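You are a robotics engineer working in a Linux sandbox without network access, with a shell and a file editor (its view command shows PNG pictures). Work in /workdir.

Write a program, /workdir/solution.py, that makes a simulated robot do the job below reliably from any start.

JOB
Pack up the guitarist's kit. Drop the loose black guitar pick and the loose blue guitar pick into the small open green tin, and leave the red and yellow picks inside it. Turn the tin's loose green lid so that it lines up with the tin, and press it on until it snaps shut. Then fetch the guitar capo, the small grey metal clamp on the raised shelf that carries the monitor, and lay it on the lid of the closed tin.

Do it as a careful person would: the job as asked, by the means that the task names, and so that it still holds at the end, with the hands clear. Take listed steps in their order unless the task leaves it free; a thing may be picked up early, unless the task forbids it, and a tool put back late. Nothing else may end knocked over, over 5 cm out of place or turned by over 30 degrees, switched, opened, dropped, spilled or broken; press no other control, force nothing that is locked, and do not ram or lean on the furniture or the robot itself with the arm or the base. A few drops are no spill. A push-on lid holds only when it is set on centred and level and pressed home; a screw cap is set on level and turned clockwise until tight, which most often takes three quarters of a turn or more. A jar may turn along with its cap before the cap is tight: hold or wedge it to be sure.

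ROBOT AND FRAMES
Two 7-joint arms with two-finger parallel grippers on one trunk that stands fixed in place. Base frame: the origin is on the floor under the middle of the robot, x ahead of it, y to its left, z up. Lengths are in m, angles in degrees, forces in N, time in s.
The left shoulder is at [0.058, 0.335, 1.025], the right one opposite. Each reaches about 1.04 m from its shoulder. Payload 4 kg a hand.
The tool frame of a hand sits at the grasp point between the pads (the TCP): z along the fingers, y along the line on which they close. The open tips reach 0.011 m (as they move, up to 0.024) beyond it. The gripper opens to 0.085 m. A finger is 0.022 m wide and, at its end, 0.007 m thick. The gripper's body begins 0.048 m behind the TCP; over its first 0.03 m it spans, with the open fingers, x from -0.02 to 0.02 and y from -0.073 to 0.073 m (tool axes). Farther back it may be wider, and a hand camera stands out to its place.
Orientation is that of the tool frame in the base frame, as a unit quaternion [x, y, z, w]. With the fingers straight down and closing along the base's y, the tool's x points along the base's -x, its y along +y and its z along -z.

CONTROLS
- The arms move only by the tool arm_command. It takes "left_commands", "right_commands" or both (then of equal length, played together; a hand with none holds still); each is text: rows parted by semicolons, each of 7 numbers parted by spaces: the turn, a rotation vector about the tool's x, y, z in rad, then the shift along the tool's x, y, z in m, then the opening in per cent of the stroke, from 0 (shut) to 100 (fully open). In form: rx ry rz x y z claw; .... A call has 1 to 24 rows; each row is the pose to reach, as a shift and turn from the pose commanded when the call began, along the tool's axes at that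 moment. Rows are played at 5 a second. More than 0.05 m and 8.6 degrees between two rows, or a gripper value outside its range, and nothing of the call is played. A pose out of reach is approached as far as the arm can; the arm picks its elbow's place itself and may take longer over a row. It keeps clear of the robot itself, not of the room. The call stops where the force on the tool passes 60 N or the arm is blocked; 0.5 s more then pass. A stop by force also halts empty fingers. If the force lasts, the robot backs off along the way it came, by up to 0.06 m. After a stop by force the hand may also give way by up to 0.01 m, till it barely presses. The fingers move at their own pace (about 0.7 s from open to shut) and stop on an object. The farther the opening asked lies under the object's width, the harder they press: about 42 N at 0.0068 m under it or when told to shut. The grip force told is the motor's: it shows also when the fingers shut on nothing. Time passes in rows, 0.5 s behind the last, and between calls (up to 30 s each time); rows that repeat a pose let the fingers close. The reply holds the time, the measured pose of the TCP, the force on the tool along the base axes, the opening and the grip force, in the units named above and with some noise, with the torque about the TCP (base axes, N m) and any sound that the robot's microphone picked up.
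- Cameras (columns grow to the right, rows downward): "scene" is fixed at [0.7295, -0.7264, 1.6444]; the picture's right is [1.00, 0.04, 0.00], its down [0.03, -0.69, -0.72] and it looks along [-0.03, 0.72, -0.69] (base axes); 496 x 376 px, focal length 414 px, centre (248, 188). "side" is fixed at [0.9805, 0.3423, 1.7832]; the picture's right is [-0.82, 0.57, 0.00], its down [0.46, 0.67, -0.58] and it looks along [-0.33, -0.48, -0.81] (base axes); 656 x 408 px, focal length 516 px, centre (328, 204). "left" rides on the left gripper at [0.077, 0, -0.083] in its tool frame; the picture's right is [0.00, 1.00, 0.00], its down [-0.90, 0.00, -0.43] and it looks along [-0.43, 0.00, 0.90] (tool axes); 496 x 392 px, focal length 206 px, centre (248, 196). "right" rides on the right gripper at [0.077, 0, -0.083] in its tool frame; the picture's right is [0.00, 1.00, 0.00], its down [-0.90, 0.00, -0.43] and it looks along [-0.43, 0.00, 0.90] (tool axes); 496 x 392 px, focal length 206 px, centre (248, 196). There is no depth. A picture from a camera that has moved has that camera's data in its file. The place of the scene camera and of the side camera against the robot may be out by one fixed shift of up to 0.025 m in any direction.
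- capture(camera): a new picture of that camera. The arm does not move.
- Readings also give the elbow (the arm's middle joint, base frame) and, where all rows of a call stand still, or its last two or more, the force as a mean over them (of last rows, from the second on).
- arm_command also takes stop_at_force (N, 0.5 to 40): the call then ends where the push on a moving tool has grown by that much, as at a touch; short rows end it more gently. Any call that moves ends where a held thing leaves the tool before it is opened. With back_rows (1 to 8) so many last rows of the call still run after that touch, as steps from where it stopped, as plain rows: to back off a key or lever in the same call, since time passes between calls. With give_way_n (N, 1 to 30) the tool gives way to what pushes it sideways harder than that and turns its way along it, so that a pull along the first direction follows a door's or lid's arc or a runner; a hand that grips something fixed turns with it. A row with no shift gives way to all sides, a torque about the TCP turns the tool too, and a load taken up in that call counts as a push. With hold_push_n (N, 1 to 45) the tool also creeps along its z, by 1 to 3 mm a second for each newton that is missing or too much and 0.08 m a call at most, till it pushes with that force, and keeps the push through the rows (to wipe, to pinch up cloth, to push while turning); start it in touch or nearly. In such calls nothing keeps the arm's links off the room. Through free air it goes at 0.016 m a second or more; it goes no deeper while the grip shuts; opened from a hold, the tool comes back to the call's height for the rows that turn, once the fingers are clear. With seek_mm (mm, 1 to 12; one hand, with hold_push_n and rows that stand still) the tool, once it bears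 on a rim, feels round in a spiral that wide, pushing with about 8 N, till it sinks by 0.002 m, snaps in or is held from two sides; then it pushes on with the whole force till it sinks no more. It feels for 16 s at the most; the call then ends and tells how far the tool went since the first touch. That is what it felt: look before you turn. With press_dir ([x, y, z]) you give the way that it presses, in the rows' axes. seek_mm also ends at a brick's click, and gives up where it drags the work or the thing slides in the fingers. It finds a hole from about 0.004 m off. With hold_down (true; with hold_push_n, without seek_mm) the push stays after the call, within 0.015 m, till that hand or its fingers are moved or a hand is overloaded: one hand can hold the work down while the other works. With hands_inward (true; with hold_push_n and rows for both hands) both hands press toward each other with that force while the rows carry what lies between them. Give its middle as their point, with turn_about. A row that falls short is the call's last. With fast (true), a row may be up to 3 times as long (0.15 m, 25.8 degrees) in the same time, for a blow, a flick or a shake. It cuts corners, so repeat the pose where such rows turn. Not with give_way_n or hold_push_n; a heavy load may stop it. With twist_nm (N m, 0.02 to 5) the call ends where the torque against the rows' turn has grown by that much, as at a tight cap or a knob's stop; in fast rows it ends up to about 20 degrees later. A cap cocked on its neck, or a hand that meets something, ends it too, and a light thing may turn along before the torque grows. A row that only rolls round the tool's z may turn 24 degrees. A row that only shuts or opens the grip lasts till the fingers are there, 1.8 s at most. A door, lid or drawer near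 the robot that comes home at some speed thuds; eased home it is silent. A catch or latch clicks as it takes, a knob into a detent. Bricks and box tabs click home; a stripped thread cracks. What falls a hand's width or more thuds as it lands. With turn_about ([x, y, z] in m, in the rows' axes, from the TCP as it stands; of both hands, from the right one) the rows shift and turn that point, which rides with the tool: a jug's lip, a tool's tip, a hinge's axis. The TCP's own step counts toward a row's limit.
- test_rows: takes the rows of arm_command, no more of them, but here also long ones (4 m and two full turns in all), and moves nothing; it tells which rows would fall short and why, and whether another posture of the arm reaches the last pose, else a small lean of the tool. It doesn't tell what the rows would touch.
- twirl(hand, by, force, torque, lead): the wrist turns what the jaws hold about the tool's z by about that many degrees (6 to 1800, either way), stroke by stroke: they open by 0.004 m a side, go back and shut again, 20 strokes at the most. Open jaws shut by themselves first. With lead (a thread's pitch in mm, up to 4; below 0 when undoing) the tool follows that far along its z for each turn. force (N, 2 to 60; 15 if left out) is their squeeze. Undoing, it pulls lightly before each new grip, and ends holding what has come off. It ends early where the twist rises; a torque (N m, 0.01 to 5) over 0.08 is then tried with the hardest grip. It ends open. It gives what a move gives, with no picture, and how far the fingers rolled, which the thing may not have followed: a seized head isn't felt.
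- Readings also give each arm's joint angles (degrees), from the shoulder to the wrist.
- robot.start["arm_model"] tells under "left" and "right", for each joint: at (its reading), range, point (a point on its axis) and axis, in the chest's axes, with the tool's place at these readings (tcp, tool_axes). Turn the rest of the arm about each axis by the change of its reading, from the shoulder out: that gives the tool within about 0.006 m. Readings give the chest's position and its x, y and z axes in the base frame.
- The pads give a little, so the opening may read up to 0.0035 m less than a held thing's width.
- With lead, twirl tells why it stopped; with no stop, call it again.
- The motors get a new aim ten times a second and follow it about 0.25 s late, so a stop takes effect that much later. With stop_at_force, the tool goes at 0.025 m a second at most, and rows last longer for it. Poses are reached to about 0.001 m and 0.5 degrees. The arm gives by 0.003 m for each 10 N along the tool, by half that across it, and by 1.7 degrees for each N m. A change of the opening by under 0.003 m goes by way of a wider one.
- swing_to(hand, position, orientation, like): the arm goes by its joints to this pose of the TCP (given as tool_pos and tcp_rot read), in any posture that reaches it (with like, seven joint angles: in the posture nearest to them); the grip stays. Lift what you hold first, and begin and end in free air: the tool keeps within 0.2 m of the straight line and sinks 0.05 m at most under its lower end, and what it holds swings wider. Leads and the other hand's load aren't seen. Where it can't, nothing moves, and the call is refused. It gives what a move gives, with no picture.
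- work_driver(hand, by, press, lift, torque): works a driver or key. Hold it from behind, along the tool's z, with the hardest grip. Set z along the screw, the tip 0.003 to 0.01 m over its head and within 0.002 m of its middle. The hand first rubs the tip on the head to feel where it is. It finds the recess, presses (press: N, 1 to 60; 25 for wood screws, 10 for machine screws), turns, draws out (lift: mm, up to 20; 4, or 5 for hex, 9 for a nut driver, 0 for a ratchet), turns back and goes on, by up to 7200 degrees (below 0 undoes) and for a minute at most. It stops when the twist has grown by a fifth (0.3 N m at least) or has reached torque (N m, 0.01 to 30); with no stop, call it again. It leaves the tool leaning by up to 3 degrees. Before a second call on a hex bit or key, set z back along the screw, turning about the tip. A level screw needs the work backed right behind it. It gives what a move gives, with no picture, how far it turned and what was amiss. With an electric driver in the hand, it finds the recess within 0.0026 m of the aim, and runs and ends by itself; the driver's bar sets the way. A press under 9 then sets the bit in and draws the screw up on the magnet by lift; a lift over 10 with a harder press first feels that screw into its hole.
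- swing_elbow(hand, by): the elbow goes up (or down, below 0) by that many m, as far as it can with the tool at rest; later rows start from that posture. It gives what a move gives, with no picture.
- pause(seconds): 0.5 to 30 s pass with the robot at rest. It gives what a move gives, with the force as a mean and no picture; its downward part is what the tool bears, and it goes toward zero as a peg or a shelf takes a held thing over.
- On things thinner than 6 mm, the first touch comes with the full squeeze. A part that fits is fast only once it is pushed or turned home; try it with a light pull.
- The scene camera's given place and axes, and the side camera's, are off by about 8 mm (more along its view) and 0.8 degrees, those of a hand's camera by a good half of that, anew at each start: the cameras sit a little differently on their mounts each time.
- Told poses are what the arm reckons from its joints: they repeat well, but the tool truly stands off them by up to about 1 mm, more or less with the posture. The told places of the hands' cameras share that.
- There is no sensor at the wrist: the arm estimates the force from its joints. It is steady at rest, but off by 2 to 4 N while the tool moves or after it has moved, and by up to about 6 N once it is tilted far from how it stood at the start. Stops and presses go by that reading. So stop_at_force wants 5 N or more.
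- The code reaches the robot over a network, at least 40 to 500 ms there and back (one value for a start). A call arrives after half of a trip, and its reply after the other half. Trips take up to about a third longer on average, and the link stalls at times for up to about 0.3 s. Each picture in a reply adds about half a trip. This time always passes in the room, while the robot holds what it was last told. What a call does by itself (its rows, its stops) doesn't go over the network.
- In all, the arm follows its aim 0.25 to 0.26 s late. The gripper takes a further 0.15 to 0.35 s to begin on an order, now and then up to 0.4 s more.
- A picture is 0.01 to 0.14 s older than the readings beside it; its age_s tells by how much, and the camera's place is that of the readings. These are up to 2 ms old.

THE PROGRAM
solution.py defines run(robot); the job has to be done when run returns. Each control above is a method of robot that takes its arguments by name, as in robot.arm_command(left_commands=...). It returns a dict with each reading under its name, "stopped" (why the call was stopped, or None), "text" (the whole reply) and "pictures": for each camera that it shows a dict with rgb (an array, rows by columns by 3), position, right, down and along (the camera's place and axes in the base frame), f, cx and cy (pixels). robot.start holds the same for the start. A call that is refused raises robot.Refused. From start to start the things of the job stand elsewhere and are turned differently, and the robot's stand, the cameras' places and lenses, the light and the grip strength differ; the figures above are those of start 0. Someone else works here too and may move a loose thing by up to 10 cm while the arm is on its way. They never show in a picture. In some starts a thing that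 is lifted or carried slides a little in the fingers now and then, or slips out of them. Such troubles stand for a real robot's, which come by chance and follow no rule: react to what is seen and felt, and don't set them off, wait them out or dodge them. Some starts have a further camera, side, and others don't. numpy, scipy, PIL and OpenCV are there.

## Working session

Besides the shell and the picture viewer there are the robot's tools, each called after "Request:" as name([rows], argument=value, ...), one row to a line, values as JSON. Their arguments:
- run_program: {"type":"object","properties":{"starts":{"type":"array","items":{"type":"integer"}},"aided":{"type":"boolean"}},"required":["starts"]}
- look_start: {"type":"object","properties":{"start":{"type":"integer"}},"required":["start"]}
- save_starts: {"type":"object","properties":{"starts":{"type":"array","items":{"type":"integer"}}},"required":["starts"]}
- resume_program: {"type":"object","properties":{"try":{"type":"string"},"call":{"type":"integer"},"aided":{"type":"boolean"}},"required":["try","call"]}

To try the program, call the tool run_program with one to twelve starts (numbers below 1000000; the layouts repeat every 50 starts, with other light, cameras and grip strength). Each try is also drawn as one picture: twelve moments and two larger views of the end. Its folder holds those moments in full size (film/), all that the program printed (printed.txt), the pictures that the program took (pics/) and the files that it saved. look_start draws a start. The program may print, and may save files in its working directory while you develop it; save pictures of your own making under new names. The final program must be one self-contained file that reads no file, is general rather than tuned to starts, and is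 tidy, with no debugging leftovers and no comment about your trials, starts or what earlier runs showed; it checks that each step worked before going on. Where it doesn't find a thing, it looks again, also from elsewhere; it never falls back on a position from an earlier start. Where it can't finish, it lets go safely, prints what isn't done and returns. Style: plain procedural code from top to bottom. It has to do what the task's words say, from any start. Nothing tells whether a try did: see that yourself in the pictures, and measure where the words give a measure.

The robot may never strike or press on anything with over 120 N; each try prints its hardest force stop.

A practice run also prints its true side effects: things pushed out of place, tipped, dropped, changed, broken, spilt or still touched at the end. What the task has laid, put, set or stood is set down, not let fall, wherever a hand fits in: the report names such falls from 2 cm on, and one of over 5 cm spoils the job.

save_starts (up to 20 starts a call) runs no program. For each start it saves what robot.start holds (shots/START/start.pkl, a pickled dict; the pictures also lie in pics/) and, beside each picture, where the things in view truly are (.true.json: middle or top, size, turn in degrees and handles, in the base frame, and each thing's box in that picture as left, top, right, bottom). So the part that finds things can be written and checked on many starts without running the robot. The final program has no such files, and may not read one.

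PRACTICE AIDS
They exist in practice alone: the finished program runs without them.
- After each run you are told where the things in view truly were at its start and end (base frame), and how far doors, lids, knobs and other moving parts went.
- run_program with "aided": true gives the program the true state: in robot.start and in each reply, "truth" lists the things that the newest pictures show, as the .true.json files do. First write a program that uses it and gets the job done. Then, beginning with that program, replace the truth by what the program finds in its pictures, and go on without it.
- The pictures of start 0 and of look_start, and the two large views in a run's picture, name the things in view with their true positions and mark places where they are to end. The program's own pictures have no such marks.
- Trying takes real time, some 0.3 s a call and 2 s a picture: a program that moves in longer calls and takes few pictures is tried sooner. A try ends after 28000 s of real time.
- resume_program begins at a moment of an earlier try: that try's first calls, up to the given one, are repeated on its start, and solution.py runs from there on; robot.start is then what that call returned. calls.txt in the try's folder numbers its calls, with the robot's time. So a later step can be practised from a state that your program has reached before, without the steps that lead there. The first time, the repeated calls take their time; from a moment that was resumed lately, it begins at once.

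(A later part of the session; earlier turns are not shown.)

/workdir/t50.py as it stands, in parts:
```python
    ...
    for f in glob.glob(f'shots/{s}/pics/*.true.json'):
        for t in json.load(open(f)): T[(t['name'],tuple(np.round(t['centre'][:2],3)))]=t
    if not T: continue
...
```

```bash
cd /workdir && head -c 500 shots/0/pics/000_left.true.json; echo; sed -i "s/for t in json.load(open(f)):/for t in json.load(open(f))['things']:/" t50.py; python3 t50.py
```

```text
{"time_s": 0.0, "things": [{"name": "guitar pick", "centre": [0.654, 0.042, 0.821], "size": [0.022, 0.026, 0.001], "yaw": -76.0, "tilt": 0, "foot_top_z": [0.82, 0.821], "box": [174, 239, 183, 248]}, {"name": "pick tin", "centre": [0.542, 0.092, 0.83], "size": [0.062, 0.082, 0.02], "yaw": 4.0, "tilt": 0, "foot_top_z": [0.82, 0.84], "box": [168, 190, 211, 221]}, {"name": "guitar pick", "centre": [0.542, 0.0, 0.821], "size": [0.022, 0.026, 0.001], "yaw": -122.0, "tilt": 0, "foot_top_z": [0.82, 0.82
pick tin 40 [ 0.532 -0.061] [0.825 0.3  ]
[(0.634, 0.3, 27)]
guitar pick 80 [ 0.509 -0.093] [0.888 0.378]
[(0.726, 0.378, 16), (0.701, 0.338, 20), (0.657, 0.331, 3), (0.888, 0.33, 21), (0.551, 0.323, 32), (0.756, 0.315, 6), (0.685, 0.304, 18), (0.813, 0.296, 34), (0.869, 0.281, 38), (0.646, 0.271, 36)]
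018_start50/ tin shift None [0.5407 0.0947] -> [ 0.548  -0.0053] 0.1
018_start51/ capo shift 0.0 [ 0.9876 -0.31  ] -> [0.5637 0.0456] 0.553
018_start52/ capo shift 0.0 [ 0.9868 -0.3106] -> [0.8233 0.1076] 0.449
018_start53/ capo shift -0.05 [ 0.9873 -0.3613] -> [ 0.7403 -0.0607] 0.389
018_start55/ capo shift 0.0 [ 0.9867 -0.3111] -> [ 0.7963 -0.0145] 0.352
020_start50/ capo shift 0.0 [ 0.9867 -0.3087] -> [0.5511 0.0929] 0.592
020_start56/ capo shift 0.0 [ 0.9871 -0.3123] -> [0.6953 0.0749] 0.485
020_start57/ capo shift 0.0 [ 0.9808 -0.2885] -> [0.6762 0.0517] 0.457
020_start58/ capo shift -0.05 [ 0.9875 -0.3618] -> [ 0.7081 -0.0023] 0.455
020_start59/ capo shift -0.05 [ 0.9882 -0.3607] -> [0.5675 0.046 ] 0.585
020_start88/ capo shift 0.0 [ 0.9864 -0.3116] -> [ 0.7995 -0.0285] 0.339
021_start54/ capo shift 0.0 [ 0.9876 -0.2908] -> [0.7874 0.0327] 0.38
021_start60/ capo shift 0.0 [ 0.9872 -0.3098] -> [0.5607 0.0245] 0.542
021_start61/ capo shift 0.0 [ 0.9868 -0.3101] -> [0.7173 0.0642] 0.461
021_start62/ capo shift 0.0 [ 0.9861 -0.3107] -> [0.8138 0.0663] 0.415
021_start63/ capo shift -0.1 [ 0.977  -0.3893] -> [0.8352 0.0017] 0.416
021_start64/ capo shift 0.0 [ 0.9875 -0.3104] -> [0.6028 0.0136] 0.503
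021_start65/ capo shift -0.05 [ 0.9874 -0.3599] -> [ 0.6381 -0.0642] 0.458
021_start66/ capo shift 0.0 [ 0.986  -0.3103] -> [0.5406 0.0548] 0.576
021_start67/ capo shift -0.05 [ 0.9875 -0.3604] -> [ 0.7617 -0.008 ] 0.419
021_start68/ capo shift 0.0 [ 0.9867 -0.3108] -> [0.7399 0.0752] 0.458
022_start53/ black shift None [0.7548 0.0164] -> [0.7266 0.0154] 0.028
022_start62/ blue shift None [ 0.7979 -0.0666] -> [ 0.7759 -0.0926] 0.034
024_start104 capo shift 0.05 [ 0.9866 -0.2606] -> [0.7609 0.0447] 0.38
024_start69/ capo shift -0.05 [ 0.9879 -0.3605] -> [ 0.7936 -0.2272] 0.236
024_start70/ capo shift -0.1 [ 0.9764 -0.3876] -> [0.7601 0.1106] 0.543
024_start72/ capo shift 0.0 [ 0.9867 -0.3116] -> [ 0.6847 -0.0179] 0.421
024_start73/ capo shift 0.0 [ 0.9867 -0.3098] -> [0.7897 0.1894] 0.537
024_start74/ capo shift -0.05 [ 0.9876 -0.3609] -> [ 0.7065 -0.0288] 0.435
024_start75/ capo shift 0.0 [ 0.9871 -0.3094] -> [0.5614 0.029 ] 0.544
024_start76/ capo shift -0.05 [ 0.9867 -0.3601] -> [0.7017 0.0148] 0.471
024_start78/ capo shift 0.0 [ 0.9876 -0.3108] -> [ 0.6955 -0.0215] 0.411
024_start79/ capo shift 0.0 [ 0.9874 -0.3099] -> [0.6051 0.082 ] 0.547
024_start80/ capo shift 0.0 [ 0.9871 -0.3102] -> [0.6289 0.0294] 0.494
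024_start81/ capo shift 0.05 [ 0.9869 -0.261 ] -> [ 0.5501 -0.0138] 0.502
041_start80/ tin shift None [0.6115 0.0335] -> [0.5778 0.1079] 0.082
049_start100 capo shift 0.0 [ 0.9866 -0.3103] -> [0.5464 0.0885] 0.594
049_start101 capo shift 0.0 [ 0.9866 -0.3101] -> [ 0.8517 -0.2883] 0.137
049_start102 capo shift -0.05 [ 0.9854 -0.3635] -> [ 0.6146 -0.1605] 0.423
049_start103 capo shift -0.05 [ 0.9866 -0.3596] -> [ 0.7452 -0.059 ] 0.386
049_start105 capo shift 0.0 [ 0.987 -0.311] -> [ 0.7999 -0.0121] 0.353
049_start106 capo shift 0.0 [ 0.9882 -0.3104] -> [0.7007 0.0749] 0.481
049_start107 capo shift 0.05 [ 0.9867 -0.2608] -> [0.6721 0.0524] 0.444
049_start108 capo shift -0.05 [ 0.9865 -0.3598] -> [ 0.7026 -0.0067] 0.453
049_start109 capo shift -0.05 [ 0.9871 -0.3601] -> [0.5635 0.0436] 0.585
049_start110 capo shift None [ 0.7868 -0.2859] -> [ 0.7568 -0.1335] 0.155
049_start111 capo shift 0.0 [ 0.9877 -0.3099] -> [0.7129 0.0654] 0.465
049_start112 capo shift 0.0 [ 0.9868 -0.3108] -> [0.8146 0.0684] 0.416
056_start119 capo shift -0.05 [ 0.9871 -0.3621] -> [0.5888 0.0408] 0.567
056_start126 capo shift -0.1 [ 0.9823 -0.4115] -> [0.7037 0.0116] 0.507
056_start150 capo shift 0.0 [ 0.9874 -0.3104] -> [0.5494 0.0885] 0.592
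056_start151 capo shift 0.0 [ 0.9869 -0.3111] -> [0.565  0.0403] 0.549
056_start175 capo shift 0.0 [ 0.9871 -0.3109] -> [0.5595 0.0282] 0.546
056_start206 capo shift 0.0 [ 0.9886 -0.309 ] -> [0.691  0.0707] 0.482
056_start210 capo shift 0.0 [ 0.9869 -0.3103] -> [0.5635 0.0188] 0.536
056_start222 capo shift 0.0 [ 0.9875 -0.3109] -> [ 0.6834 -0.0158] 0.424
056_start224 capo shift -0.05 [ 0.9865 -0.3597] -> [ 0.7046 -0.0228] 0.439
056_start229 capo shift 0.0 [ 0.9871 -0.3103] -> [0.6077 0.085 ] 0.548
064_start113 capo shift -0.1 [ 0.9849 -0.4121] -> [8.357e-01 6.000e-04] 0.439
064_start114 capo shift 0.0 [ 0.9871 -0.311 ] -> [0.6059 0.0104] 0.499
064_start115 capo shift -0.05 [ 0.9873 -0.3603] -> [ 0.637  -0.0658] 0.458
064_start116 capo shift 0.0 [ 0.9872 -0.3099] -> [ 0.9534 -0.3081] 0.034
064_start117 capo shift -0.05 [ 0.9871 -0.3599] -> [ 0.7618 -0.0086] 0.417
064_start128 capo shift 0.0 [ 0.9872 -0.3108] -> [ 0.69   -0.0147] 0.42
064_start83/ capo shift 0.0 [ 0.9871 -0.3102] -> [ 0.6171 -0.035 ] 0.461
064_start84/ capo shift 0.0 [ 0.9871 -0.3118] -> [ 0.7762 -0.0041] 0.373
064_start85/ tin shift None [ 0.5402 -0.0481] -> [ 0.518  -0.0153] 0.04
064_start87/ capo shift 0.0 [ 0.9879 -0.3102] -> [0.6802 0.0991] 0.512
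064_start89/ capo shift 0.0 [ 0.9878 -0.3102] -> [0.5831 0.    ] 0.51
065_start125 capo shift -0.05 [ 0.9879 -0.34  ] -> [0.5596 0.02  ] 0.56
065_start129 capo shift 0.0 [ 0.9869 -0.3104] -> [0.6006 0.083 ] 0.551
065_start130 capo shift 0.0 [ 0.9859 -0.3108] -> [0.6184 0.0348] 0.504
065_start131 capo shift 0.05 [ 0.9866 -0.2606] -> [ 0.5485 -0.0112] 0.504
065_start159 capo shift -0.05 [ 0.9881 -0.3626] -> [0.565 0.04 ] 0.584
065_start160 capo shift 0.0 [ 0.9884 -0.3106] -> [0.5605 0.0243] 0.543
065_start165 capo shift -0.05 [ 0.9867 -0.3599] -> [ 0.6368 -0.0651] 0.458
065_start166 capo shift 0.0 [ 0.9866 -0.3109] -> [0.5348 0.058 ] 0.583
065_start169 capo shift -0.05 [ 0.9869 -0.3608] -> [0.5823 0.0409] 0.57
065_start183 capo shift 0.0 [ 0.9871 -0.3097] -> [ 0.6144 -0.0294] 0.466
065_start189 capo shift 0.0 [ 0.9869 -0.3097] -> [0.5782 0.0057] 0.516
065_start85/ capo shift 0.0 [ 0.987  -0.3099] -> [ 0.549  -0.0472] 0.511
067_start72/ tin shift None [ 0.6763 -0.0188] -> [0.6599 0.0107] 0.034
071_start127 capo shift 0.0 [ 0.9868 -0.311 ] -> [0.6437 0.3028] 0.703
071_start152 capo shift 0.0 [ 0.9865 -0.3088] -> [0.8251 0.1079] 0.447
071_start153 capo shift -0.05 [ 0.9864 -0.3606] -> [ 0.7445 -0.0623] 0.384
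071_start154 capo shift 0.0 [ 0.9891 -0.2902] -> [0.7647 0.0494] 0.407
071_start155 capo shift 0.0 [ 0.987  -0.3096] -> [ 0.7951 -0.0139] 0.353
071_start162 capo shift 0.0 [ 0.9869 -0.3106] -> [0.8126 0.0686] 0.417
071_start163 capo shift -0.1 [ 0.9769 -0.3883] -> [ 0.8347 -0.0016] 0.412
071_start170 capo shift -0.05 [ 0.9872 -0.3603] -> [0.7588 0.1082] 0.521
071_start182 capo shift 0.05 [ 0.9871 -0.2601] -> [0.7888 0.1213] 0.43
071_start184 capo shift 0.0 [ 0.9868 -0.3104] -> [ 0.7807 -0.005 ] 0.368
071_start186 capo shift 0.05 [ 0.9869 -0.2609] -> [0.7763 0.1869] 0.495
071_start188 capo shift 0.0 [ 0.9867 -0.3101] -> [ 0.8017 -0.0356] 0.331
072_start118 capo shift 0.0 [ 0.9874 -0.3108] -> [ 0.8444 -0.3143] 0.143
072_start120 capo shift -0.05 [ 0.9872 -0.3619] -> [0.7629 0.1071] 0.52
072_start121 lid shift None [0.6322 0.1986] -> [0.7237 0.0881] 0.143
072_start122 capo shift 0.0 [ 0.9869 -0.3113] -> [ 0.6841 -0.0171] 0.422
072_start123 capo shift 0.0 [ 0.9876 -0.3109] -> [0.7939 0.1875] 0.535
072_start124 capo shift -0.05 [ 0.9866 -0.3605] -> [ 0.7023 -0.0196] 0.444
072_start132 capo shift 0.05 [ 0.9861 -0.2606] -> [0.7966 0.1222] 0.427
072_start133 capo shift 0.0 [ 0.9869 -0.3101] -> [ 0.6128 -0.0325] 0.466
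072_start134 capo shift 0.0 [ 0.9872 -0.3104] -> [ 0.7774 -0.0094] 0.367
072_start135 capo shift -0.05 [ 0.9899 -0.3399] -> [0.761  0.0179] 0.425
072_start136 capo shift 0.05 [ 0.9874 -0.2598] -> [0.7802 0.1954] 0.5
072_start137 capo shift 0.0 [ 0.9864 -0.3121] -> [0.6811 0.099 ] 0.512
075_start138 capo shift 0.0 [ 0.9883 -0.3108] -> [ 0.8358 -0.0499] 0.302
075_start139 capo shift 0.0 [ 0.9889 -0.3108] -> [0.6147 0.0242] 0.502
075_start156 capo shift 0.0 [ 0.9884 -0.3107] -> [0.7052 0.0809] 0.483
075_start157 capo shift 0.05 [ 0.9882 -0.2608] -> [0.6796 0.0595] 0.445
075_start158 tin shift -0.05 [0.6968 0.0007] -> [ 0.7085 -0.0235] 0.027
075_start158 capo shift -0.05 [ 0.9879 -0.361 ] -> [ 0.7151 -0.016 ] 0.44
077_start161 capo shift -0.05 [ 0.9761 -0.3387] -> [0.7175 0.0641] 0.479
078_start164 capo shift 0.0 [ 0.9873 -0.3103] -> [0.6096 0.016 ] 0.499
078_start167 capo shift -0.05 [ 0.9868 -0.3607] -> [ 0.7614 -0.0082] 0.418
078_start168 capo shift 0.0 [ 0.9866 -0.3116] -> [0.7417 0.0783] 0.46
078_start171 capo shift -0.05 [ 0.9916 -0.3401] -> [0.7419 0.0856] 0.494
079_start121 capo shift 0.0 [ 0.9867 -0.3101] -> [0.7453 0.083 ] 0.461
079_start172 capo shift 0.0 [ 0.9874 -0.3099] -> [ 0.68   -0.0158] 0.425
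079_start173 capo shift 0.0 [ 0.9872 -0.3107] -> [0.7926 0.1871] 0.534
079_start174 capo shift -0.05 [ 0.9872 -0.3611] -> [ 0.7054 -0.0224] 0.441
079_start176 capo shift -0.05 [ 0.9861 -0.3597] -> [0.7022 0.013 ] 0.469
079_start177 capo shift 0.0 [ 0.9875 -0.3098] -> [0.6412 0.3023] 0.703
079_start178 capo shift 0.0 [ 0.9868 -0.3114] -> [ 0.692  -0.0118] 0.42
079_start179 capo shift 0.0 [ 0.9875 -0.3114] -> [0.6039 0.0868] 0.553
079_start180 capo shift 0.0 [ 0.9872 -0.3101] -> [0.6181 0.0301] 0.502
079_start181 capo shift 0.05 [ 0.987  -0.2611] -> [ 0.5489 -0.0101] 0.505
079_start185 capo shift -0.05 [ 0.9784 -0.3385] -> [ 0.5488 -0.055 ] 0.515
079_start187 capo shift 0.0 [ 0.9881 -0.3101] -> [0.6822 0.1034] 0.514
081_start42/ capo shift 0.0 [ 0.9866 -0.3091] -> [0.6311 0.0281] 0.49
```

```bash
cd /workdir && for f in motion seeing job; do cp $f.py ${f}_080.py; done; sed -n 14,28p job.py; sed -n 108,245p job.py; sed -n 408,500p job.py; sed -n 715,760p job.py
```

```text
def look(hand):
    return corrected(snapshot(hand), state[hand]['mount'], state[hand]['cast'])


def possible(name, place):
    """Whether a thing can lie here: a loose pick on the bare desk, the lid on the tin only after it was handled."""
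    if name in state['loose']:
        in_tin = 'tin' in state['places'] and outside(place, state['places']['tin'], TIN) < 0
        return not (in_tin or on_keys(place, 0))
    return name != 'lid' or state['lid_handled'] or not on_tin(place)


def note(views):
    """Records where these views show the boxes and the loose picks; returns the names seen."""
    found = []
    az = pick[3] + turn + flip
    middle = pick[:3] + forward * unit(pick[3]) + left * unit(pick[3] + 90) - PICK_HEIGHT * UP
    return middle - PICK_HEIGHT / np.tan(np.radians(2 * lean)) * unit(az) - toe(az, lean, width + 0.007), az


def plan_pinch(name, misses):
    """The hand, way, side and lean that reach the pick with most room; ways that missed cost more."""
    pick = state['places'][name]
    options = []
    for hand in SHOULDER:
        for way in range(len(PINCHES)):
            for flip in (-90, 90):
                for lean in (17, 23, 29, 35, 42, 49):
                    pos, az = pinch_pose(pick, way, flip, lean)
                    if reachable(hand, pos + 0.03 * UP, az, lean):
                        cost = (crowding(pos, az, lean, PINCHES[way][1] + 0.007, name) + 1.4 * (way > 0) + lean / 60
                                + abs(wrap(az - bearing(hand, pos))) / 120 + 0.2 * state[hand]['parked']
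                                + 0.25 * misses.count((hand, way, flip)))
                        options.append((cost, hand, way, flip, lean))
    return min(options)[1:] if options else None


def holds_pick(hand):
    return read(hand, 'finger_force') > 0.45


def topple(hand, pos):
    """Lays a pick flat that may have landed on its edge, where it hardly shows from above."""
    move(hand, pos + 0.012 * UP, gap=0.036, stop_at_force=8)
    for gap in (0.012, 0.036):
        move(hand, gap=gap, hold=2)


def pinch(name, plan, misses):
    """One go at lifting a pick by its rim; tells whether the hand holds it."""
    hand, way, flip, lean = plan
    expected, width = state['places'][name], PINCHES[way][1]
    pos, az = pinch_pose(expected, way, flip, lean)
    travel(hand, pos + 0.03 * UP, az, lean, 0.05)
    view = look(hand)
    if name not in note([view]) and not refit(view, name):
        if misses:
            topple(hand, pos)
        misses.append((hand, way, flip))
        search(name)
        return False
    if moved(state['places'][name], expected, 360):
        return False
    pos, az = pinch_pose(state['places'][name], way, flip, lean)
    # After misses the aim varies, in case the camera is off.
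    pos = aim(hand, pos) + (0, 0, -0.001, 0.001, -0.002)[len(misses) % 5] * unit(az)
    move(hand, pos + 0.015 * UP, az, gap=width + 0.007, stop_at_force=8)
    if touch_desk(hand, pos):
        # A light squeeze holds the thin rim; a hard one rides over it.
        rise(hand, -0.0015, gap=width - (0.0015, 0.0019, 0.0012)[len(misses) % 3], hold=2)
        rise(hand, 0.01, step=0.004)
        say('PINCH', name, plan, holds_pick(hand))#DEBUG
        if holds_pick(hand):
            return True
    misses.append((hand, way, flip))
    move(hand, gap=width + 0.007, hold=1)
    return False


def over_tin(hand, z):
    """A pose with the fingertips over the middle of the tin, as near to the present lean as reach allows."""
    tin = state['places']['tin']
    az = bearing(hand, tin)
    for lean in np.arange(state[hand]['lean'], 62, 3):
        pos = at_height(tin, z) - toe(az, lean, 0.024)
        if reachable(hand, pos + 0.02 * UP, az, lean):
            break
    return pos, az, lean


def bring_to_tin(hand):
    """Carries the held pick low to the tin and down into it; tells whether it got there."""
    rise(hand, 0.022, step=0.01)
    for _ in range(4):
        expected = state['places']['tin']
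        avoid = state['keyboard'] + [(place, LID) for name, place in state['places'].items() if name == 'lid']
        if not carry_over_desk(hand, *over_tin(hand, DESK + 0.032), holds_pick, avoid):
            break
        view = look(hand)
        if 'tin' not in note([view]) and not refit(view, 'tin'):
            arm = state[hand]
            carry(hand, *stand_off(hand, arm['pos'], arm['az'], arm['lean'], 0.07), None, holds_pick)
            if 'tin' not in note([look(hand)]):
                del state['places']['tin']
                break
        elif apart(state['places']['tin'], expected) < 0.012:
            pos, az, lean = over_tin(hand, TIN_FLOOR + 0.007)
            above = at_height(pos, state[hand]['pos'][2])
            return carry(hand, above, az, lean, holds_pick) and feel_down(hand, pos) < 0.008
    set_aside(hand, holds_pick)
    return False


def seen_in_tin(view, name):
    found = find_picks(view, TIN_FLOOR + 0.003, around(state['places']['tin'], 0.045), 0.38)
    say('INTIN', [(round(float(q), 2), n) for q, n, _ in found])#DEBUG
    return any(colour == name and outside(place, state['places']['tin'], TIN) < -0.01 for _, colour, place in found)


def stow_pick(name):
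    """Puts one loose pick into the tin; tells whether it is in there."""
    misses, let_go_inside = [], False
    for _ in range(30):
        if not (known('tin') and known(name)):
            return let_go_inside
        plan = plan_pinch(name, misses)
        if plan is None:
            return False
        hand = plan[0]
        if not pinch(name, plan, misses):
            continue
        let_go_inside = bring_to_tin(hand)
        say('CARRIED', name, let_go_inside)#DEBUG
        move(hand, gap=state[hand]['gap'] + 0.008, hold=2)
        lift_clear(hand, DESK + 0.075)
        move(hand, gap=0.07, hold=1)
        for view in itertools.chain([look(hand)], lookouts(tcp(hand))):
            on_desk = name in note([view])
            if (let_go_inside or not on_desk) and 'tin' in state['places'] and seen_in_tin(view, name):
                return True
            if on_desk:
                break
        else:
            return let_go_inside
    return False


# ---------------------------------------------------------------- lid

def lid_pose(place, toward, lean):
    """TCP and heading for jaws that span the width of a lid lying at this place."""
    az = facing(place, toward)
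    back = min(0.008, 0.003 / np.tan(np.radians(lean)) - 0.003 * np.tan(np.radians(lean)))
    move(hand, gap=min(FULL_GAP, read(hand, 'finger_gap') + 0.016), hold=2)
    lift_clear(hand, DESK + 0.07)


def free_spot(hand):
    """The nearest point at the hand's height that lies over a free part of the desk."""
    arm = state[hand]
    boxes = [place for name, place in state['places'].items() if name not in state['loose']]
    spots = [spot for spot in desk_grid(arm['pos'][2])
             if free_desk(spot) and all(apart(spot, box) > 0.125 for box in boxes)
             and reachable(hand, spot, arm['az'], arm['lean'])]
    return min(spots, key=lambda spot: apart(spot, arm['pos']), default=arm['pos'])


def set_aside(hand, holds):
    """Lays what the hand still holds on the nearest free part of the desk, and lifts the hand away."""
    if holds(hand):
        carry(hand, free_spot(hand), None, None, holds)
    if holds(hand):
        feel_down(hand, at_height(state[hand]['pos'], DESK))
    let_go(hand)


def touch_lid(hand, lid):
    """Sets the shut fingertips on the middle of the lid."""
    az, lean = state[hand]['az'], state[hand]['lean']
    pos = lid[:3] - toe(az, lean, 0)
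    move(hand, gap=0, hold=2)
    move(hand, aim(hand, pos) + 0.012 * UP, az, lean, stop_at_force=8)
    feel_down(hand, at_height(state[hand]['pos'], pos[2] - 0.002))


def slide_lid(hand):
    """Draws a lid that lies too close to the tin to be gripped over to a free spot."""
    say('SLIDE')#DEBUG
    rise(hand, 0.015)
    touch_lid(hand, state['places'].pop('lid'))
    move(hand, free_spot(hand) - 0.0015 * UP, step=0.006)
    rise(hand, 0.05)


def press_lid(hand):
    """Presses the seated lid home."""
    touch_lid(hand, seat(state['places']['tin']))
    for push in (25, 38):
        if not state['snapped']:
            move(hand, hold=7, hold_push_n=push, press_dir=(state[hand]['axes'].T @ -UP).tolist())
    # A push leaves the commanded pose deeper than the measured one, by an amount that only shows in free air.
    rise(hand, 0.05, hold=2)
    adopt(hand, *tool_pose(hand))


def put_lid_on(hand, lid_az, tin_az, lean):
    """One go at closing the tin. A lid on the tin or hard by it is only brought to a free part of the desk."""
    flat = lies_flat(state['places']['lid'])
    pos, az = lid_pose(seat(state['places']['tin']), tin_az, lean)
    # Measured from the pose in which the lid will go on, the camera's errors cancel.
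    if flat and not inspect(hand, 'tin', pos + 0.018 * UP, az, lean):
        return
    pos, az = lid_pose(state['places']['lid'], lid_az, lean)
    if not inspect(hand, 'lid', pos + 0.035 * UP, az, lean):
        return
    lid, tin = state['places']['lid'], state['places']['tin']
    state['lid_handled'] = True
    if lies_flat(lid) and clearance(*lid_pose(lid, lid_az, lean), lean, 0.078, [(tin, TIN)]) < 0.001:
        slide_lid(hand)
    else:
        lid = bring_lid(hand, tin, tin_az, lean) if take_lid(hand, lid_az, lean) and flat else None
        if lid is not None and seat_lid(hand, lid, tin):
            move(hand, gap=0.078, hold=2)
            rise(hand, 0.03)
            if not state['snapped']:
                press_lid(hand)
            say('SNAP', state['snapped'])#DEBUG
        else:
            set_aside(hand, holds_lid)
    if not state['snapped']:
        state['places']['lid'] = state[hand]['pos']
        search('lid')


def close_tin():
    """Puts the lid on the tin and presses it home; tells whether it snapped and is seen shut."""
    state['snapped'] = False
    for _ in range(16):
        if not (known('lid') and known('tin')):
            return False
        plan = plan_lid(state['places']['tin'])
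        say('LID', plan)#DEBUG
        if plan is None:
            turning = plan_turning()
            say('NUDGE', turning)#DEBUG
            if turning is None:
    return False


# ---------------------------------------------------------------- the job

def pack(todo):
    """Takes the steps in their order, and strikes each off the list once it is seen to be done."""
    survey()
    for name in ('black', 'blue'):
        if stow_pick(name):
            state['loose'].remove(name)
            state['places'].pop(name, None)
            todo.remove(f'{name} pick into the tin')
    if not state['loose'] and close_tin():
        todo.remove('lid pressed on')
        if lay_capo():
            todo.remove('capo on the lid')


def run(robot):
    state.update(robot=robot, reply=robot.start, places={}, keyboard=[], loose=['black', 'blue'],
                 cover='lid', lid_handled=False, snapped=False, turned=0, no_capo=[])
    for hand in SHOULDER:
        state[hand] = {'gap': FULL_GAP, 'parked': False, 'too_high': 0.0}
        adopt(hand, *tool_pose(hand))
    todo = ['black pick into the tin', 'blue pick into the tin', 'lid pressed on', 'capo on the lid']
    try:
        pack(todo)
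    except robot.Refused as refusal:
        print('The robot refused a call:', refusal)
        for hand in filter(holds_pick, SHOULDER):
            set_aside(hand, holds_pick)
    finally: dump()#DEBUG
    for hand in SHOULDER:
        park(hand)
    print('Not done: ' + ', '.join(todo) if todo else 'Done.')
```

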